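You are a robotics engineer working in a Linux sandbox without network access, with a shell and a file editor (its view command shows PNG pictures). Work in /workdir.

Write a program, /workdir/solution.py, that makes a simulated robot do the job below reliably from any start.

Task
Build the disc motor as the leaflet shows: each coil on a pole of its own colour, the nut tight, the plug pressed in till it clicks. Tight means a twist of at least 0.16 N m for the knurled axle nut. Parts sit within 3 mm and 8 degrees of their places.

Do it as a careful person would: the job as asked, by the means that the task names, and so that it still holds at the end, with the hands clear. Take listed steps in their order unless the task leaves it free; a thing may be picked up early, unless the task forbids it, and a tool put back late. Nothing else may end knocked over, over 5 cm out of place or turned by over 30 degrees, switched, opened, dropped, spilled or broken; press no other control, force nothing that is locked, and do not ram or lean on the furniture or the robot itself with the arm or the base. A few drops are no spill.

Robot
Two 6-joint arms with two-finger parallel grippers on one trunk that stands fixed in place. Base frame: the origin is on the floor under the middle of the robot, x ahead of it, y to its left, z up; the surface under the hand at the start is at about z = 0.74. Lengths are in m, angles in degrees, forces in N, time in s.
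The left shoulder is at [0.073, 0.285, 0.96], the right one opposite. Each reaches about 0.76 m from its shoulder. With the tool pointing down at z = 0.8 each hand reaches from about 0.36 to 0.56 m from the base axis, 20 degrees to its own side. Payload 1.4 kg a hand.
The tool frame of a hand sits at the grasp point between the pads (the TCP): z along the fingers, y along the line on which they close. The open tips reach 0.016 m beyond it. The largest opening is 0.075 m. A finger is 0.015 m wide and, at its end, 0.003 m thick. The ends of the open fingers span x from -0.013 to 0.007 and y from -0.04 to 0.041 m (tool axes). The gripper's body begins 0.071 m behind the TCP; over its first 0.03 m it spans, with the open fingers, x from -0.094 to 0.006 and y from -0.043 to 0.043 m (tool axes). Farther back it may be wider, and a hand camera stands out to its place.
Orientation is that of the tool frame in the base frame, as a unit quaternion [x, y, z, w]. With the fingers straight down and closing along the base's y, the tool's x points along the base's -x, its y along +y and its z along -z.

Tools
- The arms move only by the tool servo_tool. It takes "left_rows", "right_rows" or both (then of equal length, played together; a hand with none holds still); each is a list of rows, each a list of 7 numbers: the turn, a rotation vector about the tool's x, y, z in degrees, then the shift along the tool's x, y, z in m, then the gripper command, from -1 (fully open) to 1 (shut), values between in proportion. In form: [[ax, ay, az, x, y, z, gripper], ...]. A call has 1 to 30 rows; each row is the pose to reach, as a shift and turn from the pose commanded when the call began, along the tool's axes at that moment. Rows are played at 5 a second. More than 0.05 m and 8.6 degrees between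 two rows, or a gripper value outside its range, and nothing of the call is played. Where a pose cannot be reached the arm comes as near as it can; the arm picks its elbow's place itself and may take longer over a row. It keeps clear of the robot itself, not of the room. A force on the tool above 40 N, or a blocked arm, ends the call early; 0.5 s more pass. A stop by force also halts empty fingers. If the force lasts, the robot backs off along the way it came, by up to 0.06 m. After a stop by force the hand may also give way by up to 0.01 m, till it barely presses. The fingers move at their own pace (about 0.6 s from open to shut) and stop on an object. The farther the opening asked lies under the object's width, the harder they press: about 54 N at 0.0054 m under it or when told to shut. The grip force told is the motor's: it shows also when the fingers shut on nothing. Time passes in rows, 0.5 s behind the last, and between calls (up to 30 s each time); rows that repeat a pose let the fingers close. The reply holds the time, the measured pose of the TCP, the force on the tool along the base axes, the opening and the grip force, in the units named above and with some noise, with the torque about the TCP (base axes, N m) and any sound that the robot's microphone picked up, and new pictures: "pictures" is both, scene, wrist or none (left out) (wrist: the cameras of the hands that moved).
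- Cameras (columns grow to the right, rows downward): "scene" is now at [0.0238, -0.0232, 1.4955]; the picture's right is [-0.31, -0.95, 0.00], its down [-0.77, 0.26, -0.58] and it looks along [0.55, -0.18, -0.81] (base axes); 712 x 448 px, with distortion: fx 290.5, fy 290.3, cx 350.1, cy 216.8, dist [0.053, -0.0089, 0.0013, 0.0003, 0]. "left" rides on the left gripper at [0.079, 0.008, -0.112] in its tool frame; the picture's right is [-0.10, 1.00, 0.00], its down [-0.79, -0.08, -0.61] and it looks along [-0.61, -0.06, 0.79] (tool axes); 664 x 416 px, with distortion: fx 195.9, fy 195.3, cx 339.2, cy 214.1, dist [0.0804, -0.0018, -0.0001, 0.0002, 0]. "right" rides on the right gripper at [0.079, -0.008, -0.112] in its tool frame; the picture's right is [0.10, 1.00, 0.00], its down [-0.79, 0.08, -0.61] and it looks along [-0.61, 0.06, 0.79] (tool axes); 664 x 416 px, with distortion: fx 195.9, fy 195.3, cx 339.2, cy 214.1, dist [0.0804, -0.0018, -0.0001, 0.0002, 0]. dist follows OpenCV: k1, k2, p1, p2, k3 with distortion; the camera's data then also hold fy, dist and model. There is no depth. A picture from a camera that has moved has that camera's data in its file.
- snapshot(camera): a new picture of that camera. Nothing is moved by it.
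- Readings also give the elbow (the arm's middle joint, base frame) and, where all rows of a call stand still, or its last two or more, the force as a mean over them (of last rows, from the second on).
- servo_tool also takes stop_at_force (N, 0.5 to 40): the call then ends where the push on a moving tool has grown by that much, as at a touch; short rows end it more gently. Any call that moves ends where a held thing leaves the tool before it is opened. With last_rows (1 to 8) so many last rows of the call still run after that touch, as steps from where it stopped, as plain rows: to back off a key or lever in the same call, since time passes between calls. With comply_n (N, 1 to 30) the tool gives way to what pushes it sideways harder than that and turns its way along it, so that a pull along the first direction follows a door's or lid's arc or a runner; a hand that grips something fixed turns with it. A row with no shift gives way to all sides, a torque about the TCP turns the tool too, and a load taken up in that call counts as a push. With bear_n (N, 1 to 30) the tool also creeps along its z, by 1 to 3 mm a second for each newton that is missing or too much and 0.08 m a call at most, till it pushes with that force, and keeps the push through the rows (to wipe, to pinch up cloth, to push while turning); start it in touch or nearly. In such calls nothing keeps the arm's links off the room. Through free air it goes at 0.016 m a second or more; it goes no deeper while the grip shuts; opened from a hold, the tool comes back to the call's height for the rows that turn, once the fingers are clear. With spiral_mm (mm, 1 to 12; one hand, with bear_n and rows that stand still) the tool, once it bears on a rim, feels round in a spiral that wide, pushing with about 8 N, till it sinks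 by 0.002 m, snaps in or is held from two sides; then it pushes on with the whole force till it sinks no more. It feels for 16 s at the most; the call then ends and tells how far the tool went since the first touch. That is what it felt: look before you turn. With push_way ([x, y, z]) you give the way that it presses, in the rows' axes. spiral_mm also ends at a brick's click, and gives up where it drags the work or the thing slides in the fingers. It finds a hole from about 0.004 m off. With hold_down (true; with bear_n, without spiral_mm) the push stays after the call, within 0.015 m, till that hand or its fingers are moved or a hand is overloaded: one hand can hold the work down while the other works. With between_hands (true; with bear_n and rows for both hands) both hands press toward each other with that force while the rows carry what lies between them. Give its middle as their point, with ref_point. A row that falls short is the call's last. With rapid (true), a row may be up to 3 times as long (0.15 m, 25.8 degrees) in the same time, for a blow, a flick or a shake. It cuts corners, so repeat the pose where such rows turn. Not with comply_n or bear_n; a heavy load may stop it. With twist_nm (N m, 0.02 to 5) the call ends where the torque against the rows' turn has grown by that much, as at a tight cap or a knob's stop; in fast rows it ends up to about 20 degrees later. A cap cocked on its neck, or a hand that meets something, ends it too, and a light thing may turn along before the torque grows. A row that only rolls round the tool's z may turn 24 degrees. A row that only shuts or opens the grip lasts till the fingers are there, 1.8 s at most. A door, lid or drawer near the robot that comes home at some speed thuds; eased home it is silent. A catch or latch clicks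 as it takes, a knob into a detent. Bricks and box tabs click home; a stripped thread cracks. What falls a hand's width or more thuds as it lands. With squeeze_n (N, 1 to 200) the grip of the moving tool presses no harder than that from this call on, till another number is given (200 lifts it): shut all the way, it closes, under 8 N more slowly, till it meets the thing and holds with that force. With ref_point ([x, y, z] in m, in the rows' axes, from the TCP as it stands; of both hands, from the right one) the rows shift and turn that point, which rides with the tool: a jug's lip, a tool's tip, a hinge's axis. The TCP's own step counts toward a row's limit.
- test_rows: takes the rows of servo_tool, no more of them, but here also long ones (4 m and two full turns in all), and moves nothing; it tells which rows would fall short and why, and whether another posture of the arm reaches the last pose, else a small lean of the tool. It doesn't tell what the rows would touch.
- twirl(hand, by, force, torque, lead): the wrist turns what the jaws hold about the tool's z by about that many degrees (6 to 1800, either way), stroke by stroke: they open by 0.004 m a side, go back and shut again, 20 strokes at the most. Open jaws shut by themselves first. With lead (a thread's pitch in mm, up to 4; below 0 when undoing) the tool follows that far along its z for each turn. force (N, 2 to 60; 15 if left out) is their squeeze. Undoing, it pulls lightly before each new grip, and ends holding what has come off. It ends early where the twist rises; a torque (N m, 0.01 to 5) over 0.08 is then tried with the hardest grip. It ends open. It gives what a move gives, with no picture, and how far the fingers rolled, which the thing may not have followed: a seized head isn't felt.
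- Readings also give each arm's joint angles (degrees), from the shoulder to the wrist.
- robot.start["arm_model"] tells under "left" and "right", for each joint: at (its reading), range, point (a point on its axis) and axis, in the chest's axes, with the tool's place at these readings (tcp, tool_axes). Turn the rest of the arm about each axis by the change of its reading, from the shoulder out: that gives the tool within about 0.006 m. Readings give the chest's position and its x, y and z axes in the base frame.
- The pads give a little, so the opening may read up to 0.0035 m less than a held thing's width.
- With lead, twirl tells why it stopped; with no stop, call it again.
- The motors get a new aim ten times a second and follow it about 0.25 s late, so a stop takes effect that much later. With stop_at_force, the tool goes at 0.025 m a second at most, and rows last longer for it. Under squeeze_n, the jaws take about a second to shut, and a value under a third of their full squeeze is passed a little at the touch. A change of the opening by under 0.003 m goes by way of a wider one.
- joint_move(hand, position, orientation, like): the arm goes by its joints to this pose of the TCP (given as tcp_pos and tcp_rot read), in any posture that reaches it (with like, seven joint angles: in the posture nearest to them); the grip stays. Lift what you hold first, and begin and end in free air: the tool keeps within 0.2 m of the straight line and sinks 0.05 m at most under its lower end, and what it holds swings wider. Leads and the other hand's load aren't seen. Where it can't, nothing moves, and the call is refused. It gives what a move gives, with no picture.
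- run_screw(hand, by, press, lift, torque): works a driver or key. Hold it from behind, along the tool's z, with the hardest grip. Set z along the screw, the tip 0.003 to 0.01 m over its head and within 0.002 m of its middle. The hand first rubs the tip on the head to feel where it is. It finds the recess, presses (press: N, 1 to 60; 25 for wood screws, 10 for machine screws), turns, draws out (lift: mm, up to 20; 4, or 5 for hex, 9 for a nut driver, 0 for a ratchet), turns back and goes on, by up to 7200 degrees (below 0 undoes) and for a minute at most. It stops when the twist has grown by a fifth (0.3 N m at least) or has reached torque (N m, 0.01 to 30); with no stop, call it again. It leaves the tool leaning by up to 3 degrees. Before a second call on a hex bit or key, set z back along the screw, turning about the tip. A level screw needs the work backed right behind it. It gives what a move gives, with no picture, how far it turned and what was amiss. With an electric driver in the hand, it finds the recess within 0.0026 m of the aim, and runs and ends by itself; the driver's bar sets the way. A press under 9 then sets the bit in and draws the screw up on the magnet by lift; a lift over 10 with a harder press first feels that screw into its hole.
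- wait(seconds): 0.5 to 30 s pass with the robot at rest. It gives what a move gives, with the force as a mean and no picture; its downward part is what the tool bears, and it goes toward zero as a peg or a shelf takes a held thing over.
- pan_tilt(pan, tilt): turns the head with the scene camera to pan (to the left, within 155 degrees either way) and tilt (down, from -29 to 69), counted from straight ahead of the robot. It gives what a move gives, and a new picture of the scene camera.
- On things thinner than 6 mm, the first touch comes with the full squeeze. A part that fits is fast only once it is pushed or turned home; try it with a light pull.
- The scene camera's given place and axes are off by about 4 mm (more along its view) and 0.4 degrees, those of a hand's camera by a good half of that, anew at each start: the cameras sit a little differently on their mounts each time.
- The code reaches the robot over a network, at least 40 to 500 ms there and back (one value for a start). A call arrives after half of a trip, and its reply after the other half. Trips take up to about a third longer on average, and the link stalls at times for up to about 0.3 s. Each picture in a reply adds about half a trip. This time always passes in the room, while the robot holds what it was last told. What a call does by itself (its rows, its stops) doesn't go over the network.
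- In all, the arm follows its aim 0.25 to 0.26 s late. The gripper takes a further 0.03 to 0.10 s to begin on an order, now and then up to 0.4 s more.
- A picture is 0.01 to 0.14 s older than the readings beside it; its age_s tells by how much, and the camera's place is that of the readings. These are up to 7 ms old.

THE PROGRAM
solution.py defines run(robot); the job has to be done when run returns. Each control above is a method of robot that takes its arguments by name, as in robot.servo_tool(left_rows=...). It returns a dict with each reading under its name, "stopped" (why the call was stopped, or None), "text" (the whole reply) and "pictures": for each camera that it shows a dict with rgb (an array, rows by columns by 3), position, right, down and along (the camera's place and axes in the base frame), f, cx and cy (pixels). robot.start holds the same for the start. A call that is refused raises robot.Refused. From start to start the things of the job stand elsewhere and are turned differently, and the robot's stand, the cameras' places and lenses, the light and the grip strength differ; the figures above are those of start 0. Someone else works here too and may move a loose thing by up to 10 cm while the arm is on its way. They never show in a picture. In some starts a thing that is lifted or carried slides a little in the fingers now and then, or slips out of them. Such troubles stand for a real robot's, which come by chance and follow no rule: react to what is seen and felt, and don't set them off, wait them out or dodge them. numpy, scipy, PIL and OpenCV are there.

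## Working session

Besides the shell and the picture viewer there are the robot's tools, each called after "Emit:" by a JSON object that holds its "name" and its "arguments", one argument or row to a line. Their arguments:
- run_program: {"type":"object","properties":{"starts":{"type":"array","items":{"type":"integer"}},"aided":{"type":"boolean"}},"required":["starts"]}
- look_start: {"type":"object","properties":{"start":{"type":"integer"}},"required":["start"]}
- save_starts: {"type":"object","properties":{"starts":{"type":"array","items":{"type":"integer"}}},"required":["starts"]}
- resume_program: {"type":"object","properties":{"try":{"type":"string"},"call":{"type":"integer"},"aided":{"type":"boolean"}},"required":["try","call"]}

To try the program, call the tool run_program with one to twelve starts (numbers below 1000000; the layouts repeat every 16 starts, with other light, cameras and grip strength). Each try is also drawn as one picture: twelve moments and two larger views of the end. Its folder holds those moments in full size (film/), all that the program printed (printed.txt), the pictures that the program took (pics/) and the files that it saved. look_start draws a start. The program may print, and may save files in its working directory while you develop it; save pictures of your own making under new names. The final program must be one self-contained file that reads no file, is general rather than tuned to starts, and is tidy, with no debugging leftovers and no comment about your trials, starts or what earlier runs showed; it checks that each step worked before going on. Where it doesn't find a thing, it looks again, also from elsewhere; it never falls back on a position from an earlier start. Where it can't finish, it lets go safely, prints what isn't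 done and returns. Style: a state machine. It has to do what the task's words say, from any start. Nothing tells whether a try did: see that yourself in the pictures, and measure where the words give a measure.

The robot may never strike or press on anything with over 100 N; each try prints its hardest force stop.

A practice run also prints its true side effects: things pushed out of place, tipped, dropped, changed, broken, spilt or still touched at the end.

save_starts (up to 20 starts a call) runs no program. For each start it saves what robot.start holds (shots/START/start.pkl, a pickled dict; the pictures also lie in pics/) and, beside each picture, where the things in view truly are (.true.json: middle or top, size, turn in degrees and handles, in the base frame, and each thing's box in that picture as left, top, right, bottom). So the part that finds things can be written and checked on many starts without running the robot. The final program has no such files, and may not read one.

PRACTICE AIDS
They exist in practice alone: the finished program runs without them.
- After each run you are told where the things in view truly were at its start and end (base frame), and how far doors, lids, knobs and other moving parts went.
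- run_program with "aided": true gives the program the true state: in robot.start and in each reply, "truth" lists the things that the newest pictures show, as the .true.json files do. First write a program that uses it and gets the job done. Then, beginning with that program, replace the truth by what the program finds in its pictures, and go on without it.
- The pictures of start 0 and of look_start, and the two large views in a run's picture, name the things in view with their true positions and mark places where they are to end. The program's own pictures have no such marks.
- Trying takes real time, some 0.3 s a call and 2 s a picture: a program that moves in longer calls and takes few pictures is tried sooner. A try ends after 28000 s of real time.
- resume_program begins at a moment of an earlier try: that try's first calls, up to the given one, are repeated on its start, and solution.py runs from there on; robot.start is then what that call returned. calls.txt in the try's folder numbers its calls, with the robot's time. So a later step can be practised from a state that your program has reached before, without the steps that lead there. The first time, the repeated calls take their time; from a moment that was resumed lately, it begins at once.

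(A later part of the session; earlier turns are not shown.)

```bash
cd /workdir && cat src/a_geometry.py src/b_vision.py src/c_kinematics.py
```

```text
from collections import Counter
from copy import copy
from functools import lru_cache
from itertools import pairwise, product

import cv2
import numpy as np
from scipy.linalg import block_diag
from scipy.spatial.transform import Rotation

MM = 1e-3
DEG = np.pi / 180
X_AXIS, Y_AXIS, UP = np.eye(3)
TABLE = 0.74


# ---------------------------------------------------------------- geometry

def turn(vector):
    """Rotation matrix of a rotation vector."""
    return cv2.Rodrigues(np.asarray(vector, float))[0]


def turn_vector(matrix):
    return Rotation.from_matrix(matrix).as_rotvec()


def frame(position=(0, 0, 0), rotation=None):
    pose = np.eye(4)
    pose[:3, 3] = position
    if rotation is not None:
        pose[:3, :3] = rotation
    return pose


def inverse(pose):
    return frame(-pose[:3, :3].T @ pose[:3, 3], pose[:3, :3].T)


def apply(pose, points):
    return np.asarray(points) @ pose[:3, :3].T + pose[:3, 3]


def shifted(pose, shift):
    return frame(pose[:3, 3] + shift, pose[:3, :3])


def nudged(pose, twist):
    """The pose shifted by twist[:3] and turned about its own origin by twist[3:], both in base axes."""
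    return frame(pose[:3, 3] + twist[:3], turn(twist[3:]) @ pose[:3, :3])


def twist_between(start, end):
    return np.r_[end[:3, 3] - start[:3, 3], turn_vector(end[:3, :3] @ start[:3, :3].T)]


def steps_between(start, end, step=0.012):
    """Poses along the straight way from start to end, at most step and 5 degrees apart."""
    twist = twist_between(start, end)
    count = int(np.ceil(max(norm(twist[:3]) / step, norm(twist[3:]) / (5 * DEG), 1)))
    return [nudged(start, twist * (index + 1) / count) for index in range(count)]


def displacement(start, end, lever=0.06):
    """How far points of a body this big lie apart between two poses."""
    return norm(twist_between(start, end) * np.repeat([1, lever], 3))


def norm(vector):
    return float(np.linalg.norm(vector))


def unit(vector):
    return vector / np.maximum(np.linalg.norm(vector, axis=-1, keepdims=True), 1e-12)


def wrap(angle, period=2 * np.pi):
    return (angle + period / 2) % period - period / 2


def level(azimuth):
    return np.array([np.cos(azimuth), np.sin(azimuth), 0.0])


def circle_points(count):
    return np.array([level(2 * np.pi * index / count) for index in range(count)])


def azimuth_of(vector):
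    return float(np.arctan2(vector[1], vector[0]))


def angle_between(a, b):
    return float(np.arctan2(norm(np.cross(a, b)), a @ b))


def swing(a, b):
    """The shortest rotation that takes direction a to direction b."""
    axis = np.cross(a, b)
    return turn(unit(axis) * angle_between(a, b))


def standing(position, yaw=0.0):
    return frame(position, turn(UP * yaw))


def attitude(heading, pitch, bank=0.0):
    """Tool axes with the fingers leaning by pitch toward the heading, the camera behind them."""
    return turn(UP * heading) @ turn(-Y_AXIS * pitch) @ turn(X_AXIS * bank) @ np.diag([-1.0, 1.0, -1.0])


def covariance(rotation, spreads):
    """Covariance of a twist in base axes, from its spreads along and about these axes."""
    axes = np.kron(np.eye(2), rotation)
    return axes @ np.diag(np.square(spreads)) @ axes.T


def carry(offset):
    """Matrix that restates a twist about a point that lies at this offset."""
    matrix = np.eye(6)
    matrix[:3, 3:] = np.cross(np.eye(3), offset).T
    return matrix


# ---------------------------------------------------------------- pictures and edge fitting

class View:
    """A picture, its lens, and the place its camera is believed to have."""

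    def __init__(self, picture):
        self.rgb = np.ascontiguousarray(picture["rgb"][:, :, :3]).astype(np.float32)
        self.focal = np.array([picture["f"], picture.get("fy", picture["f"])], float)
        self.centre = np.array([picture["cx"], picture["cy"]], float)
        self.lens = np.asarray(picture.get("dist", np.zeros(5)), float)
        axes = np.column_stack([picture["right"], picture["down"], picture["along"]])
        self.pose = frame(picture["position"], Rotation.from_matrix(axes).as_matrix())
        self.size = np.array(self.rgb.shape[1::-1])
        self.blocked = np.zeros(self.rgb.shape[:2], bool)
        self.smooth = cv2.GaussianBlur(self.rgb, (0, 0), 0.6)

    @property
    def eye(self):
        return self.pose[:3, 3]

    def pixels(self, local):
        """Pixels of points in the camera's own axes."""
        depth = np.maximum(local[..., 2], 1e-3)
        x, y = np.clip(local[..., 0] / depth, -3, 3), np.clip(local[..., 1] / depth, -3, 3)
        k1, k2, p1, p2, k3 = self.lens
        r2 = np.minimum(x * x + y * y, 4.0)
        gain = 1 + r2 * (k1 + r2 * (k2 + r2 * k3))
        bent = np.stack([x * gain + 2 * p1 * x * y + p2 * (r2 + 2 * x * x),
                         y * gain + p1 * (r2 + 2 * y * y) + 2 * p2 * x * y], -1)
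        return bent * self.focal + self.centre

    def project(self, points):
        return self.pixels(apply(inverse(self.pose), points))

    def rays(self, pixels):
        matrix = np.array([[self.focal[0], 0, self.centre[0]], [0, self.focal[1], self.centre[1]], [0, 0, 1]])
        flat = cv2.undistortPointsIter(np.asarray(pixels, float).reshape(-1, 1, 2), matrix, self.lens, None, None,
                                       (cv2.TERM_CRITERIA_COUNT, 20, 0)).reshape(-1, 2)
        return unit(np.c_[flat, np.ones(len(flat))] @ self.pose[:3, :3].T).reshape(np.shape(pixels)[:-1] + (3,))

    def on_level(self, pixels, height):
        """Where the rays through these pixels meet a level plane."""
        rays = self.rays(pixels)
        return self.eye + rays * (height - self.eye[2]) / np.minimum(rays[..., 2:], -1e-3)

    def shows(self, pixels, masked=True):
        inside = np.all((pixels >= 3) & (pixels <= self.size - 4), -1)
        at = np.clip(np.rint(pixels).astype(int), 0, self.size - 1)
        return inside & ~self.blocked[at[..., 1], at[..., 0]] if masked else inside

    def sample(self, pixels, image=None):
        image = self.smooth if image is None else image
        grid = np.asarray(pixels, np.float32).reshape(-1, 2)
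        count = len(grid)
        grid = np.r_[grid, np.zeros((-count % 512, 2), np.float32)].reshape(-1, 512, 2)
        values = cv2.remap(image, grid, None, cv2.INTER_LINEAR, borderMode=cv2.BORDER_REPLICATE)
        return values.reshape((-1,) + image.shape[2:])[:count].reshape(np.shape(pixels)[:-1] + image.shape[2:])


# A cue is the mix of red, green and blue that is higher on the inner side of an edge; ANY takes every change.
RED = (0.8, -0.4, -0.4)
YELLOW = (0.45, 0.35, -0.8)
BLUE = (-0.45, -0.35, 0.8)
BRIGHT = (0.33, 0.34, 0.33)
DARK = (-0.33, -0.34, -0.33)
ANY = (0.0, 0.0, 0.0)
EDGE_NOISE = 0.6  # pixels


class Shape:
    """A body as upright cylinders and boxes, with the edges that a picture can show of it. Built in millimetres."""

    def __init__(self):
        self.cylinders = np.zeros((0, 5))
        self.boxes = np.zeros((0, 6))
        self.marks = np.zeros((0, 15))
        self.flanks = []

    def add_marks(self, points, tangents, outward, cue, facing=None):
        columns = [points * MM, tangents, outward, cue, np.zeros(3) if facing is None else facing]
        self.marks = np.r_[self.marks, np.hstack([np.broadcast_to(c, (len(points), 3)) for c in columns])]

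    def ring(self, radius, height, cue, count=32, at=(0, 0), facing=0):
        """A level circle; facing +1 or -1 keeps it to views from above or below."""
        angles = (np.arange(count) + 0.5) * 2 * np.pi / count
        radial = np.c_[np.cos(angles), np.sin(angles), np.zeros(count)]
        self.add_marks(radial * radius + [*at, height], np.cross(UP, radial), radial, cue, UP * facing)

    def line(self, start, end, outward, cue, count=12, facing=None):
        start, end = np.array(start, float), np.array(end, float)
        steps = np.linspace(0.08, 0.92, count)[:, None]
        self.add_marks(start + steps * (end - start), unit(end - start), outward, cue, facing)

    def rectangle(self, low, high, height, cue, step, facing=0):
        """A level outline; facing +1 or -1 keeps it to the sides that face toward or away from the eye."""
        corners = [(low[0], low[1]), (high[0], low[1]), (high[0], high[1]), (low[0], high[1])]
        for a, b in zip(corners, corners[1:] + corners[:1]):
            way = np.r_[np.subtract(b, a), 0]
            outward = unit(np.cross(way, UP))
            self.line([*a, height], [*b, height], outward, cue, max(4, int(norm(way) / step)), outward * facing)

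    def cylinder(self, radius, low, high, at=(0, 0), cue=None, count=8):
        """A solid cylinder; with a cue, its two outlines count as edges."""
        low, high = sorted((low, high))
        self.cylinders = np.r_[self.cylinders, np.array([[*at, radius, low, high]]) * MM]
        if cue is not None:
            heights = np.linspace(low, high, count + 2)[1:-1]
            self.flanks.append((np.array([*at, 0.0]) * MM, radius * MM, heights * MM, cue))

    def box(self, low, high):
        self.boxes = np.r_[self.boxes, np.array([[*low, *high]]) * MM]

    def hides(self, points, eye, inset=0.35 * MM):
        """Which of these points the solids hide from the eye; all in the shape's own axes."""
        ray = eye - points
        ray = np.where(np.abs(ray) < 1e-9, 1e-9, ray)
        hidden = np.zeros(len(points), bool)
        if len(self.cylinders):
            c = self.cylinders
            off = points[:, None, :2] - c[:, :2]
            a = (ray[:, :2] ** 2).sum(1)[:, None]
            b = (off * ray[:, None, :2]).sum(2)
            root = b * b - a * ((off ** 2).sum(2) - (c[:, 2] - inset) ** 2)
            half = np.sqrt(np.maximum(root, 0))
            low = (c[:, 3] + inset / 2 - points[:, 2:]) / ray[:, 2:]
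            high = (c[:, 4] - inset / 2 - points[:, 2:]) / ray[:, 2:]
            enter = np.maximum(np.maximum((-b - half) / a, np.minimum(low, high)), 0)
            leave = np.minimum(np.minimum((-b + half) / a, np.maximum(low, high)), 1)
            hidden |= ((root > 0) & (enter < leave)).any(1)
        if len(self.boxes):
            low = (self.boxes[:, :3] + inset - points[:, None]) / ray[:, None]
            high = (self.boxes[:, 3:] - inset - points[:, None]) / ray[:, None]
            enter = np.maximum(np.minimum(low, high).max(2), 0)
            hidden |= (enter < np.minimum(np.maximum(low, high).min(2), 1)).any(1)
        return hidden

    def edges(self, eye):
        """The marks seen from this eye: rows of point, tangent, outward way, cue and facing."""
        blocks = [self.marks]
        for centre, radius, heights, cue in self.flanks:
            toward = (eye - centre) * [1, 1, 0]
            if norm(toward) > 1.3 * radius:
                spread = np.arccos(radius / norm(toward))
                for side in (-spread, spread):
                    radial = level(azimuth_of(toward) + side)
                    block = np.tile(np.r_[centre + radial * radius, UP, radial, cue, 0, 0, 0], (len(heights), 1))
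                    block[:, 2] = heights
                    blocks.append(block)
        marks = np.vstack(blocks)
        marks = marks[((eye - marks[:, :3]) * marks[:, 12:15]).sum(1) >= 0]
        return marks[~self.hides(marks[:, :3], eye)]


class Trace:
    """The visible edges of a shape as they fall in a picture."""

    def __init__(self, view, shape, pose, others=(), masked=True):
        marks = shape.edges(apply(inverse(pose), view.eye))
        points = apply(pose, marks[:, :3])
        keep = (points - view.eye) @ view.pose[:3, 2] > 0.02
        for other, other_pose in others:
            back = inverse(other_pose)
            keep &= ~other.hides(apply(back, points), apply(back, view.eye), -0.7 * MM)
        pixels = view.project(points)
        keep &= view.shows(pixels, masked)
        marks, self.points, self.pixels = marks[keep], points[keep], pixels[keep]
        along = unit(view.project(self.points + 1e-4 * marks[:, 3:6] @ pose[:3, :3].T) - self.pixels)
        outward = view.project(self.points + 1e-4 * marks[:, 6:9] @ pose[:3, :3].T) - self.pixels
        normals = along[:, ::-1] * [1, -1]
        self.normals = normals * np.where((normals * outward).sum(1) < 0, -1, 1)[:, None]
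        self.cues, self.marks = marks[:, 9:12], marks

    def __len__(self):
        return len(self.points)

    def strength(self, drop):
        """How well colour drops across the edges (marks by tries by colours) answer the cues."""
        cued = np.einsum("ntc,nc->nt", drop, self.cues)
        return np.where(self.cues.any(1)[:, None], cued, 0.5 * np.linalg.norm(drop, axis=2))

    def measure(self, view, reach):
        """Offset along each normal to the best edge within reach, and that edge's strength."""
        steps = np.arange(-reach - 1.5, reach + 1.51, 0.5)
        profile = view.sample(self.pixels[:, None] + steps[:, None] * self.normals[:, None])
        strength = self.strength(profile[:, :-4] - profile[:, 4:])
        steps = steps[2:-2]
        middle = strength[:, 1:-1]
        peaks = (middle >= strength[:, :-2]) & (middle > strength[:, 2:])
        merit = np.where(peaks, np.sqrt(np.maximum(middle, 0)) * np.exp(-0.5 * (steps[1:-1] / reach) ** 2), 0)
        best = merit.argmax(1) + 1
        rows = np.arange(len(best))
        before, peak, after = strength[rows, best - 1], strength[rows, best], strength[rows, best + 1]
        offset = steps[best] + 0.25 * (before - after) / np.minimum(before - 2 * peak + after, -1e-6)
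        found = merit.max(1) > 0
        return np.where(found, offset, 0), np.where(found, peak, 0)

    def best_shift(self, view, reach, step=1.5, masked=True):
        """The shift of the whole trace that fits the picture best, and its score from 0 to 1."""
        line = np.arange(-reach, reach + 1e-6, step)
        shifts = np.stack(np.meshgrid(line, line), -1).reshape(-1, 2)
        at = self.pixels[:, None] + shifts
        across = self.normals[:, None] * step
        strength = self.strength(view.sample(at - across) - view.sample(at + across))
        seen = view.shows(at, masked)
        score = (np.tanh(strength / 25) * seen).sum(0) / np.maximum(seen.sum(0), 0.6 * len(self))
        score -= 0.03 * (shifts ** 2).sum(1) / reach ** 2
        return shifts[score.argmax()], float(score.max())

    def slopes(self, view, origin):
        """How the edges move along their normals with a twist of the body about this origin."""
        gradient = np.stack([((view.project(self.points + 1e-5 * axis) - self.pixels) * self.normals).sum(1)
                             for axis in np.eye(3)], 1) / 1e-5
        return np.c_[gradient, np.cross(self.points - origin, gradient)]


class Fit:
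    """A shape's pose in one picture: support is the share of its visible edges that were found."""

    def __init__(self, pose, support=0.0, count=0, information=None):
        self.pose, self.support, self.count = pose, support, count
        self.information = np.zeros((6, 6)) if information is None else information


def fit_shape(view, shape, pose, spread, others=(), reaches=(4, 3, 2, 1.5, 1.5), prior=None, masked=True):
    """Pull a pose onto the picture's edges; spread is the covariance of the twist that the prior pose allows."""
    prior = pose if prior is None else prior
    stiffness = np.linalg.inv(np.diag(np.square(spread)) if np.ndim(spread) == 1 else spread)
    fit = Fit(pose)
    for reach in reaches:
        trace = Trace(view, shape, pose, others, masked)
        if len(trace) < 8:
            return Fit(pose)
        offset, strength = trace.measure(view, reach)
        slopes = trace.slopes(view, pose[:3, 3])
        trust = np.clip((strength - 3) / 20, 0, 1)
        away, step = twist_between(prior, pose), np.zeros(6)
        for scale in (reach, 0.5 * reach, max(0.3 * reach, 0.45)):
            weight = trust / (1 + ((offset - slopes @ step) / scale) ** 2) ** 2 / EDGE_NOISE ** 2
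            information = slopes.T @ (slopes * weight[:, None])
            step = np.linalg.solve(information + stiffness, slopes.T @ (weight * offset) - stiffness @ away)
        pose = nudged(pose, step)
        found = (np.abs(offset - slopes @ step) < 0.8) * np.clip(strength / 12, 0, 1)
        fit = Fit(pose, float(found.mean()), len(trace), information)
    return fit


# ---------------------------------------------------------------- kinematics

def spin(axis, angles):
    """Rotation matrices about a coordinate axis, one for each angle."""
    i, j = (axis + 1) % 3, (axis + 2) % 3
    matrices = np.zeros(np.shape(angles) + (3, 3))
    matrices[..., axis, axis] = 1
    matrices[..., i, i] = matrices[..., j, j] = np.cos(angles)
    matrices[..., j, i] = np.sin(angles)
    matrices[..., i, j] = -np.sin(angles)
    return matrices


class Linkage:
    """Closed-form kinematics of one arm. Joints: yaw, shoulder, elbow bend, wrist pitch, wrist side, roll."""

    TOOL = np.array([[0.0, 0, 1], [0, 1, 0], [-1, 0, 0]])

    def __init__(self, start, hand):
        model = start["arm_model"][hand]
        points, axes = np.array(model["point"]) + start["chest position"], np.array(model["axis"])
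        self.base = np.r_[points[0, :2], points[1, 2]]
        self.reach_out = norm(points[1] - self.base)
        self.upper, self.fore = norm(points[3] - points[1]), norm(points[4] - points[3])
        link = unit(np.cross(axes[4], axes[5]))
        link *= np.sign(link @ (points[6] - points[4]))
        self.link = link @ (points[5] - points[4])
        wrist = points[4] + self.link * link
        self.tip = np.array(model["tool_axes"]) @ (np.add(model["tcp"], start["chest position"]) - wrist)
        crook = np.radians(model["at"][3]) - angle_between(points[3] - points[1], points[4] - points[3])
        ranges = np.radians(model["range"])
        yaw = np.abs(ranges[0]).min()
        self.limits = np.array([[-yaw, yaw], ranges[1], [0, ranges[3, 1] - crook], ranges[4] + crook,
                                ranges[5] - np.pi / 2, ranges[6]])

    def forward(self, joints):
        yaw, shoulder, bend, pitch, side, roll = np.moveaxis(joints, -1, 0)
        slopes = (shoulder, shoulder + bend, shoulder + bend + pitch)
        lengths = (self.upper, self.fore, self.link)
        out = self.reach_out + sum(length * np.sin(slope) for length, slope in zip(lengths, slopes))
        up = sum(length * np.cos(slope) for length, slope in zip(lengths, slopes))
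        poses = np.tile(np.eye(4), np.shape(yaw) + (1, 1))
        poses[..., :3, :3] = spin(2, yaw) @ spin(1, slopes[2] - np.pi / 2) @ spin(2, side) @ spin(0, roll) @ self.TOOL
        poses[..., :3, 3] = (self.base + np.stack([out * np.cos(yaw), out * np.sin(yaw), up], -1)
                             + poses[..., :3, :3] @ self.tip)
        return poses

    def backward(self, poses):
        """Joints for tool poses; the bend is below zero by how far a pose is out of reach."""
        wrist = poses[..., :3, 3] - poses[..., :3, :3] @ self.tip - self.base
        yaw = np.arctan2(wrist[..., 1], wrist[..., 0])
        local = spin(2, -yaw) @ poses[..., :3, :3] @ self.TOOL.T
        slope = np.arctan2(-local[..., 2, 0], local[..., 0, 0]) + np.pi / 2
        side = np.arcsin(np.clip(local[..., 1, 0], -1, 1))
        roll = np.arctan2(-local[..., 1, 2], local[..., 1, 1])
        out = np.hypot(wrist[..., 0], wrist[..., 1]) - self.reach_out - self.link * np.sin(slope)
        up = wrist[..., 2] - self.link * np.cos(slope)
        cosine = (out ** 2 + up ** 2 - self.upper ** 2 - self.fore ** 2) / (2 * self.upper * self.fore)
        bend = np.arccos(np.clip(cosine, -1, 1))
        shoulder = np.arctan2(out, up) - np.arctan2(self.fore * np.sin(bend), self.upper + self.fore * np.cos(bend))
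        return np.stack([yaw, shoulder, bend - np.maximum(cosine - 1, 0), slope - shoulder - bend, side, roll], -1)

    def axes(self, joints):
        """The tool's twist for a turn of each joint, in columns."""
        here = self.forward(joints)
        return np.column_stack([twist_between(here, pose) for pose in self.forward(joints + 1e-5 * np.eye(6))]) / 1e-5

    def slack(self, joints):
        """How far the tightest joint is from its limit."""
        return np.minimum(joints - self.limits[:, 0], self.limits[:, 1] - joints).min(-1)
```

```bash
cd /workdir && cat src/d_models.py src/f_arm.py
```

```text
# ---------------------------------------------------------------- the things on the bench (sizes in millimetres)

CUES = {"red": RED, "yellow": YELLOW, "blue": BLUE}
POLE_COLOURS = ("blue", "red", "yellow") * 3
POLES = [47 * level((40 * k - 10) * DEG)[:2] for k in range(9)]
POLE_FOOT, POLE_TOP, SHOULDER, SHAFT_TOP, AXLE_TOP = 21.1, 47.2, 49.0, 94.5, 108.4
SOCKET, SOCKET_FOOT, SOCKET_FLOOR, SOCKET_TOP = (101.9, 0.0), 24.8, 26.8, 34.1
TRAY_TOP, PEG_TOP = 10.0, 16.0
BEARING_PEGS = [(-64, -32), (-64, 32)]


def stator_shape():
    """The motor's base: origin under the axle, x toward the socket."""
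    shape = Shape()
    for at, colour in zip(POLES, POLE_COLOURS):
        shape.ring(4.75, POLE_TOP, CUES[colour], 12, at)
        shape.ring(15.1, POLE_FOOT, CUES[colour], 24, at)
        shape.cylinder(6.9, POLE_FOOT + 3, POLE_TOP - 1.5, at, ANY, 4)
    shape.box((-84, -84, 0), (124, 84, 12.8))
    shape.box((-81, -81, 0), (121, 81, 16))
    shape.rectangle((-84.9, -84.9), (124.9, 84.9), 12.85, DARK, 6, facing=-1)
    for at in product((-70, 70), repeat=2):
        shape.ring(4.9, 17.1, BRIGHT, 12, at)
        shape.ring(2, 17.1, DARK, 6, at)
    for half, height, cue, step, facing in (((17.8, 26), SOCKET_FOOT, DARK, 4, -1), ((17.6, 25.8), 16.1, DARK, 4, 1),
                                            ((8.65, 16.55), SOCKET_TOP, BRIGHT, 2, 0), ((4.1, 12.4), SOCKET_TOP, DARK, 2, 0)):
        shape.rectangle(np.subtract(SOCKET, half), np.add(SOCKET, half), height, cue, step, facing)
        shape.box((*np.subtract(SOCKET, half), 0), (*np.add(SOCKET, half), height))
    shape.cylinder(64, 0, POLE_FOOT - 0.1)
    shape.cylinder(8.9, POLE_FOOT, SHOULDER, cue=ANY)
    shape.ring(9, SHOULDER, BRIGHT, 20)
    shape.cylinder(5.85, SHOULDER, SHAFT_TOP, cue=ANY, count=16)
    shape.cylinder(4.8, SHAFT_TOP, AXLE_TOP - 1, cue=ANY, count=6)
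    shape.ring(3.9, AXLE_TOP, ANY, 16)
    return shape


def tray_shape(half, pegs, holder=None):
    """A flat tray with pegs (place, radius, top) and perhaps a holder for the plug."""
    shape = Shape()
    shape.rectangle(np.negative(half), half, TRAY_TOP, ANY, 6)
    shape.box((*np.negative(half), 0), (*half, TRAY_TOP))
    for at, radius, top in pegs:
        shape.cylinder(radius, TRAY_TOP, top, at)
        shape.ring(radius, TRAY_TOP, DARK, 12, at)
    if holder:
        shape.box((*np.subtract(holder, (8, 16)), TRAY_TOP), (*np.add(holder, (8, 16)), PEG_TOP))
    return shape


def coil_shape(cue):
    shape = Shape()
    shape.cylinder(13.06, -9.5, 9.5, cue=ANY, count=10)
    for end in (-1, 1):
        shape.cylinder(14, 9.5 * end, 12 * end)
        shape.ring(14, 11.8 * end, cue, 48)
        shape.ring(7.39, 12 * end, DARK, 28, facing=end)
        shape.ring(13.1, 3.3 * end, ANY, 24)
    return shape


def sleeve_shape(radius, bore, height, cue):
    shape = Shape()
    shape.cylinder(radius, -height / 2, height / 2, cue=cue, count=10)
    for end in (-1, 1):
        shape.ring(radius, (height / 2 - 0.4) * end, cue, 40)
        shape.ring(bore, height / 2 * end, DARK, 28, facing=end)
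    return shape


def bearing_shape():
    shape = Shape()
    shape.cylinder(15.7, -5, 5, cue=ANY, count=6)
    for end in (-1, 1):
        shape.ring(15.7, 4.5 * end, ANY, 48)
        shape.ring(13.35, 5 * end, DARK, 48, facing=end)
        shape.ring(9.0, 5 * end, BRIGHT, 36, facing=end)
        shape.ring(6.7, 5 * end, DARK, 24, facing=end)
    return shape


def rotor_shape():
    shape = Shape()
    shape.cylinder(62.2, -18, -13)
    shape.ring(62.5, -13, ANY, 90)
    shape.ring(62.3, -18, ANY, 90)
    shape.ring(29, -12, ANY, 48)
    shape.cylinder(21.9, -12, 17.4, cue=ANY, count=10)
    shape.ring(22.3, 17.4, ANY, 48)
    shape.ring(12, 17.4, DARK, 32)
    return shape


def nut_shape():
    shape = Shape()
    shape.cylinder(16, -2.1, 8, cue=RED)
    shape.cylinder(9, -8, -2.1)
    shape.ring(15.7, 8, RED, 48)
    shape.ring(16, -2.1, RED, 48)
    shape.ring(5, 8, DARK, 20, facing=1)
    return shape


def plug_shape():
    shape = Shape()
    for half, low, high, count in (((7.9, 15.7), -6.2, 13.9, 10), ((4, 12), -14.8, -6.2, 6)):
        shape.box((*np.negative(half), low), (*half, high))
        shape.rectangle(np.negative(half), half, low, ANY, 2)
        for corner in product((-1, 1), repeat=2):
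            shape.line((*np.multiply(corner, half), low), (*np.multiply(corner, half), high), (*corner, 0), ANY, count)
    shape.rectangle((-7.6, -15.45), (7.6, 15.45), 13.9, ANY, 2)
    for y in (-8.9, 0, 8.9):
        shape.ring(1.7, 15.1, DARK, 12, (0, y), facing=1)
    return shape


class Kind:
    """A kind of part. Its frame lies at its middle, z along its axis.

    spans are the widths that the fingers may close on, along its y and then its x; grip is the height
    above its middle at which they take it.
    """

    def __init__(self, name, tint, shape, radius, height, spans, grip, reversible=True):
        self.name, self.tint, self.shape, self.reversible = name, tint, shape, reversible
        self.radius, self.height, self.grip = radius * MM, height * MM, grip * MM
        self.spans = [span * MM for span in spans]
        self.round = len(spans) == 1

    def depth(self, rotation):
        """How far it reaches below its middle in this attitude."""
        x, y, z = np.abs(rotation[2])
        return self.height / 2 * z + (self.radius * np.hypot(x, y) if self.round else np.dot(self.spans, (y, x)) / 2)

    def flat(self, rotation):
        """The nearest attitude in which it stands or lies flat."""
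        if self.round and abs(rotation[2, 2]) < 0.5:
            normal = unit(UP - rotation[:, 2] * rotation[2, 2])
        else:
            normal = rotation[:, 2 if self.round else np.abs(rotation[2]).argmax()]
        return swing(normal * np.sign(normal[2]), UP) @ rotation


COILS = {colour: Kind(colour + " coil", colour, coil_shape(cue), 14, 24, [28], 9) for colour, cue in CUES.items()}
BEARING = Kind("bearing", "steel", bearing_shape(), 16, 10, [32], 3.5)
SPACER = Kind("spacer", "black", sleeve_shape(9.25, 6.7, 12, DARK), 9.25, 12, [18.5], 5.5)
ROTOR = Kind("rotor", "disc", rotor_shape(), 63, 36, [44], 11, reversible=False)
COLLAR = Kind("collar", "yellow", sleeve_shape(9.25, 7.0, 15, YELLOW), 9.25, 15, [18.5], 5.5)
NUT = Kind("nut", "red", nut_shape(), 16, 16, [32], 6.5, reversible=False)
PLUG = Kind("plug", "white", plug_shape(), 17.5, 30, [32, 16], 8, reversible=False)
KINDS = [*COILS.values(), BEARING, SPACER, ROTOR, COLLAR, NUT, PLUG]

STATOR = stator_shape()
CLUTTER = Shape()  # hides whatever may lie on the poles
CLUTTER.cylinder(68, POLE_FOOT, SHAFT_TOP)
COIL_TRAY = tray_shape((84, 84), [(at, 5.5, PEG_TOP) for at in product((-58, 0, 58), repeat=2)])
PARTS_TRAY = tray_shape((90.7, 59.5), [(at, radius, top) for at in BEARING_PEGS + [(0, -32), (0, 32), (64, -32)]
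                                       for radius, top in ((8.3, PEG_TOP), (4.2, 20))], holder=(64, 32))


# ---------------------------------------------------------------- the hand and the arm

WIDEST = 0.075
ANCHOR = np.array([0.0, 0.0, 9 * MM])  # the point between the pads that is put on a part's axis
# Sections of a finger in millimetres: z, the x of its back edge, and its thickness. Its front is at FRONT.
FINGER = np.array([[15.5, -5, 2.5], [8, -11, 3.7], [-6, -21, 6], [-14, -27, 8], [-34, -45, 16.5], [-50, -68, 23],
                   [-66, -80, 24]])
FRONT = 6.9


def camera_mount(hand):
    side = 1 if hand == "left" else -1
    axes = np.array([[-0.0975 * side, 0.9952, 0], [-0.7872, -0.0768 * side, -0.612], [-0.609, -0.0597 * side, 0.791]])
    return frame(np.array([79.5, 7.7 * side, -111.8]) * MM, Rotation.from_matrix(axes.T).as_matrix())


def finger_outline(opening):
    """The edges by which the fingers show where their camera truly sits."""
    shape, half = Shape(), opening / 2 / MM
    for side in (-1, 1):
        for a, b, outward, count in (((FRONT, 2.5, 13.5), (FRONT, 5.38, -1.6), (0, side, 0), 10),
                                     ((FRONT, 7.0, -11.6), (FRONT, 22.1, -47.6), (0, side, 0), 20),
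                                     ((-9.1, 0, 10.4), (-22.1, -0.16, -7.6), (0, -side, 0), 8),
                                     ((-28.1, 0.23, -15.6), (-45.1, 1.44, -33.6), (0, -side, 0), 12),
                                     ((FRONT, 0.5, 14.4), (FRONT, 1.5, 14.4), (0, 0, 1), 3)):
            shape.line(*[(x, side * (half + y), z) for x, y, z in (a, b)], outward, DARK, count)
    shape.line((FRONT, half - 30, -66.3), (FRONT, half - 15, -66.3), (0, 0, 1), DARK, 10)
    return shape


def hand_cover(opening):
    """Corners of convex pieces that cover the hand in its own camera's picture."""
    half, pieces = opening / 2 / MM, []
    for side, sections in product((-1, 1), zip(FINGER, FINGER[1:])):
        pieces.append([(x, side * (half + y), z) for z, back, thick in sections
                       for x, y in ((FRONT, 0), (FRONT, thick), (back, 0))])
    pieces.append(list(product((FRONT, -30), (-half - 25, half + 25), (-66, -80))))
    pieces.append(list(product((FRONT + 2, -94), (-58, 58), (-74, -105))))
    pieces.append(list(product((0, -80), (-45, 45), (-100, -150))))
    return [np.array(piece, float) * MM for piece in pieces]


@lru_cache
def hand_points(opening):
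    """Points on the hand in its tool frame, and for each how much room it needs beyond that."""
    half, rows = opening / 2 / MM, []
    for z in (15.5, 12, 8, 3, -3, -9, -16, -23, -30, -37, -44, -51, -58, -66):
        back, thick = (np.interp(-z, -FINGER[:, 0], FINGER[:, k]) for k in (1, 2))
        section = [(FRONT, 0), (FRONT, thick), (back, 0), (back, 0.5 * thick), ((FRONT + back) / 2, 0.8 * thick)]
        section += [(FRONT, thick / 2)] if thick > 9 else []
        rows += [(x, side * (half + y), z, min(3, (15.5 - z) / 25)) for side in (-1, 1) for x, y in section]
    wide = max(45, half + 24)
    rows += [(x, y, z, 3) for y in np.linspace(-wide, wide, 11)
             for x, z in ((FRONT, -66), (FRONT, -84), (FRONT, -101), (-20, -71), (-94, -68), (-94, -101))]
    rows += [(x, 0, z, 12) for x, z in ((5, -118), (22, -122), (39, -124), (56, -124))]
    rows += [(85, y, -120, 20) for y in (-8, 8)]
    rows += [(-44, 0, z, 36) for z in (-120, -150, -180, -215, -250)]
    rows = np.array(rows) * MM
    return rows[:, :3], rows[:, 3]


class Misreading:
    """How far the tool truly is from its reading: a Gaussian process, taught by pictures of the motor."""

    BACKLASH = 0.11 * DEG
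    SMOOTH = np.square([1.2 * MM] * 3 + [0.25 * DEG] * 3)
    PASSING = np.square([0.7 * MM] * 3 + [0.1 * DEG] * 3)

    def __init__(self, linkage):
        self.linkage = linkage
        self.samples, self.errors, self.noises = [], [], []
        self.weights, self.gain = np.zeros(0), np.zeros((0, 0))

    def sample(self, reading, lag, odometer):
        """The causes of an error at this reading, each as the twist that one standard deviation of it gives."""
        joints = self.linkage.backward(reading)
        axes, out = self.linkage.axes(joints), reading[:3, 3] - self.linkage.base
        load = (norm(out[:2]) - 0.5) / 0.2
        causes = [axes * 1.4 * DEG, axes[:, 1:4] * load * 0.2 * DEG, axes[:, :1] * lag * 0.4,
                  carry(out) * [0.01, 0.01, 0.004, 0.4 * DEG, 0.4 * DEG, 0.8 * DEG],
                  np.kron(np.eye(2), reading[:3, :3]) * ([1 * MM] * 3 + [0.25 * DEG] * 3),
                  np.r_[out - unit(out) * 0.55, 0, 0, 0][:, None] * 0.012]
        return np.hstack(causes), joints, odometer, -axes[:, 0] * lag

    def kernel(self, a, b):
        smooth = np.exp(-0.5 * np.sum(((a[1] - b[1]) / [0.35, 0.35, 0.6, 0.7, 0.7, 0.9]) ** 2))
        return a[0] @ b[0].T + np.diag(self.SMOOTH * smooth + self.PASSING * np.exp(-abs(a[2] - b[2]) / 0.5))

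    def links(self, sample):
        return np.hstack([np.zeros((6, 0))] + [self.kernel(sample, other) for other in self.samples])

    def twist(self, sample):
        return sample[3] + self.links(sample) @ self.weights

    def doubt(self, sample):
        links = self.links(sample)
        return self.kernel(sample, sample) - links @ self.gain @ links.T

    def learn(self, sample, twist, noise):
        self.samples = self.samples[:3] + self.samples[3:][-40:] + [sample]
        self.errors = self.errors[:3] + self.errors[3:][-40:] + [twist - sample[3]]
        self.noises = self.noises[:3] + self.noises[3:][-40:] + [noise]
        self.gain = np.linalg.inv(np.vstack([self.links(each) for each in self.samples]) + block_diag(*self.noises))
        self.weights = self.gain @ np.concatenate(self.errors)

    def joint_errors(self):
        """The share of the error that acts like fixed offsets of the joints and of the arm's base."""
        if not self.samples:
            return np.zeros(6), np.zeros(3)
        causes = np.vstack([sample[0] for sample in self.samples]).T @ self.weights
        return causes[:6] * 1.4 * DEG, causes[10:13] * [0.01, 0.01, 0.004]


class Setback(Exception):
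    """Something did not work out; the job takes stock and tries again."""


class Arm:
    """One arm. Poses given to it and told by it are true ones; only aims are in terms of its readings."""

    GIVE = np.array([1, 1, 1, 4, 4, 4]) * 0.22 * DEG  # of each joint, for a newton metre

    def __init__(self, robot, hand):
        self.robot, self.hand, self.side = robot, hand, 1 if hand == "left" else -1
        self.linkage = Linkage(robot.start, hand)
        self.misreading = Misreading(self.linkage)
        self.mount, self.mount_known = camera_mount(hand), False
        self.reading = self.read(robot.start)
        self.command = self.reading
        self.lag = self.odometer = 0.0
        self.opening, self.width = WIDEST, robot.start[hand + "_grip_width"]
        self.force = self.torque = np.zeros(3)
        self.heard, self.parked = "", False

    def read(self, reply):
        return frame(reply[self.hand + "_tcp_pos"], Rotation.from_quat(reply[self.hand + "_tcp_rot"]).as_matrix())

    def sample(self):
        return self.misreading.sample(self.reading, self.lag, self.odometer)

    @property
    def pose(self):
        return nudged(self.reading, self.misreading.twist(self.sample()))

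    def aim_for(self, pose):
        """The reading at which the tool will truly have this pose."""
        start, aim = self.linkage.backward(self.reading), pose
        for _ in range(3):
            change = self.linkage.backward(aim) - start
            lag = np.clip(self.lag + change[0], -Misreading.BACKLASH, Misreading.BACKLASH)
            twist = self.misreading.twist(self.misreading.sample(aim, lag, self.odometer + norm(change)))
            aim = nudged(pose, -twist)
        return aim

    def aim_to_bear(self, pose, force):
        """The aim at which the soft joints keep the tool at this pose while it bears down with about this force."""
        joints = self.linkage.backward(self.aim_for(pose))
        return self.linkage.forward(joints - self.linkage.axes(joints)[2] * force * self.GIVE)

    def joints(self, poses):
        """Roughly the joint readings for these true poses; the bend is below zero where they are out of reach."""
        offsets, shift = self.misreading.joint_errors()
        joints = self.linkage.backward(frame(-shift) @ poses)
        joints[..., 2] = np.minimum(joints[..., 2] - offsets[2], joints[..., 2])
        return joints - offsets * [1, 1, 0, 1, 1, 1]

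    def poses(self, joints):
        offsets, shift = self.misreading.joint_errors()
        return frame(shift) @ self.linkage.forward(joints + offsets)

    def note(self, reply, aims=()):
        """Take in a reply, following the play of the yaw joint along the aims that led there."""
        reading = self.read(reply)
        steps = np.diff(self.linkage.backward(np.array([self.reading, *aims[:-2:3], reading])), axis=0)
        for step in steps:
            self.lag = float(np.clip(self.lag + step[0], -Misreading.BACKLASH, Misreading.BACKLASH))
        self.odometer += float(np.linalg.norm(steps, axis=1).sum())
        self.reading, self.width = reading, reply[self.hand + "_grip_width"]
        self.force, self.torque = (np.array(reply[self.hand + name]) for name in ("_contact_force", "_torque"))
        self.heard += str(reply.get("heard", ""))

    def play(self, aims, opening=None, **options):
        """Move through these aims, one a row. Gives the last reply; a stop ends it."""
        self.opening = self.opening if opening is None else opening
        self.parked = False
        grip = float(np.clip(1 - 2 * self.opening / WIDEST, -1, 1))
        for first in range(0, len(aims), 30):
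            batch = aims[first:first + 30]
            rows = [[*(turn_vector(step[:3, :3]) / DEG).tolist(), *step[:3, 3].tolist(), grip]
                    for step in inverse(self.command) @ np.array(batch)]
            reply = self.robot.servo_tool(**{self.hand + "_rows": rows}, **options)
            self.note(reply, batch)
            self.command = self.reading if reply["stopped"] else batch[-1]
            if "left the tool" in str(reply["stopped"]):
                raise Setback("it has slipped out of the fingers")
            if reply["stopped"]:
                break
        return reply

    def sweep(self, stops, speed=0.2):
        """Go through these joint readings, easing in and out. False if the arm was stopped."""
        self.command = self.reading
        stops = [self.linkage.backward(self.reading), *stops]
        joints = np.vstack([stops[:1]] + [np.linspace(a, b, 41)[1:] for a, b in zip(stops, stops[1:])])
        steps = np.array([twist_between(a, b) for a, b in pairwise(self.linkage.forward(joints))])
        length = np.maximum(np.linalg.norm(steps[:, :3], axis=1), np.linalg.norm(steps[:, 3:], axis=1) * 0.3)
        length = np.r_[0, np.cumsum(length + 1e-9)]
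        count = int(np.ceil(length[-1] / (speed / 5))) + 3
        pace = np.minimum(np.minimum(np.arange(1, count + 1), np.arange(count, 0, -1)) / 3 - 1 / 6, 1)
        marks = np.r_[np.cumsum(pace) / pace.sum(), 1] * length[-1]
        path = self.linkage.forward(np.column_stack([np.interp(marks, length, column) for column in joints.T]))
        return not self.play(list(path))["stopped"]

    def glide(self, aim, step=0.012, rest=1, **options):
        """Go straight from the commanded pose to this aim, by at most step a row."""
        return self.play(steps_between(self.command, aim, step) + [aim] * rest, **options)

    def move(self, pose, step=0.012, **options):
        """Go straight to a pose from free air."""
        self.command = self.reading
        return self.glide(self.aim_for(pose), step, **options)

    def settle(self, pose, across=0.8 * MM, upright=1.5 * MM):
        """Creep up on a pose until the joints' friction leaves the hand within these distances of it."""
        for _ in range(4):
            miss = twist_between(self.pose, pose)
            if norm(miss[:2]) < across and abs(miss[2]) < upright and norm(miss[3:]) < 1 * DEG:
                return True
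            self.move(nudged(pose, -0.15 * miss))
        return False

    def circle(self, middle, radius):
        """Go once round an aim, on the level."""
        self.play([shifted(middle, level(angle) * radius) for angle in np.arange(9) * np.pi / 4] + [middle] * 2)

    @property
    def trail(self):
        """How far the tool's reading lies from its command."""
        return self.reading[:3, 3] - self.command[:3, 3]

    def grip(self, opening, rows=3, **options):
        return self.play([self.command] * rows, opening, **options)

    def look(self):
        """A picture from the hand, placed by the arm's readings and with the hand itself masked."""
        view = View(self.robot.snapshot(camera=self.hand)["pictures"][self.hand])
        if not self.mount_known:
            self.find_mount(view)
        view.pose = self.mount
        for piece in hand_cover(self.width):
            view.blocked |= filled_hull(view.blocked.shape, view.project(piece))
        view.blocked = morph(view.blocked, cv2.MORPH_DILATE, 3 if self.mount_known else 8)
        view.pose = self.pose @ self.mount
        return view

    def find_mount(self, view):
        """Learn from the outline of the empty fingers how the camera sits on the hand."""
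        view.pose, shape = self.mount, finger_outline(self.width)
        spread = carry(-view.eye) @ covariance(np.eye(3), [2.5 * MM] * 3 + [0.25 * DEG] * 3) @ carry(-view.eye).T
        fits = []
        for depth in (-4 * MM, 0, 4 * MM):
            pose = frame(self.mount[:3, 2] * depth)
            pose = frame(seek(view, shape, pose, 12, on_level=False)[0][:3] @ [FRONT * MM, 0, -0.02, 1] - [FRONT * MM, 0, -0.02])
            fits.append(fit_shape(view, shape, pose, spread, reaches=(6, 5, 4, 3, 2, 1.5, 1.5), prior=np.eye(4)))
        fit = max(fits, key=lambda each: each.support)
        if fit.support > 0.75:
            self.mount, self.mount_known = inverse(fit.pose) @ self.mount, True

    @property
    def calibrated(self):
        return self.mount_known and len(self.misreading.samples) >= 3

    def sight(self, view, bench, others=()):
        """Correct the arm's idea of its pose, and the view's, by where the motor shows.

        Gives the stator's pose as this picture has it, or None. A jump that the arm cannot account for means
        that the motor has been moved.
        """
        sample, pose = self.sample(), self.pose
        onto = carry(bench.stator[:3, 3] - pose[:3, 3])
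        doubt = 4 * onto @ self.misreading.doubt(sample) @ onto.T
        reach = np.sqrt(np.trace(doubt[:3, :3])) * view.focal[0] / norm(bench.stator[:3, 3] - view.eye)
        for pixels in (float(np.clip(reach, 5, 50)), 50.0):
            start, _ = seek(view, STATOR, bench.stator, pixels, bench.riders(bench.stator) + list(others), on_level=False)
            fit = Fit(start)
            for reaches in ((8, 6, 4, 3), (2, 1.5, 1.5)) if pixels > 12 else ((4, 3), (2, 1.5, 1.5)):
                fit = fit_shape(view, STATOR, fit.pose, doubt * max(1, pixels / reach) ** 2,
                                bench.riders(fit.pose) + list(others), reaches, bench.stator)
            if fit.support > 0.6:
                break
        if fit.support < 0.6 or fit.count < 40:
            return None
        if self.calibrated and displacement(bench.stator, fit.pose) > 12 * MM:
            bench.stator = standing([*fit.pose[:2, 3], TABLE], azimuth_of(fit.pose[:3, 0]))
            return fit.pose
        noise = np.linalg.inv(fit.information + np.diag([1e2] * 6)) + covariance(np.eye(3), [0.3 * MM] * 3 + [0.1 * DEG] * 3)
        back = np.linalg.inv(onto)
        self.misreading.learn(sample, twist_between(self.reading, bench.stator @ inverse(fit.pose) @ pose), back @ noise @ back.T)
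        view.pose = self.pose @ self.mount
        return self.pose @ inverse(pose) @ fit.pose
```

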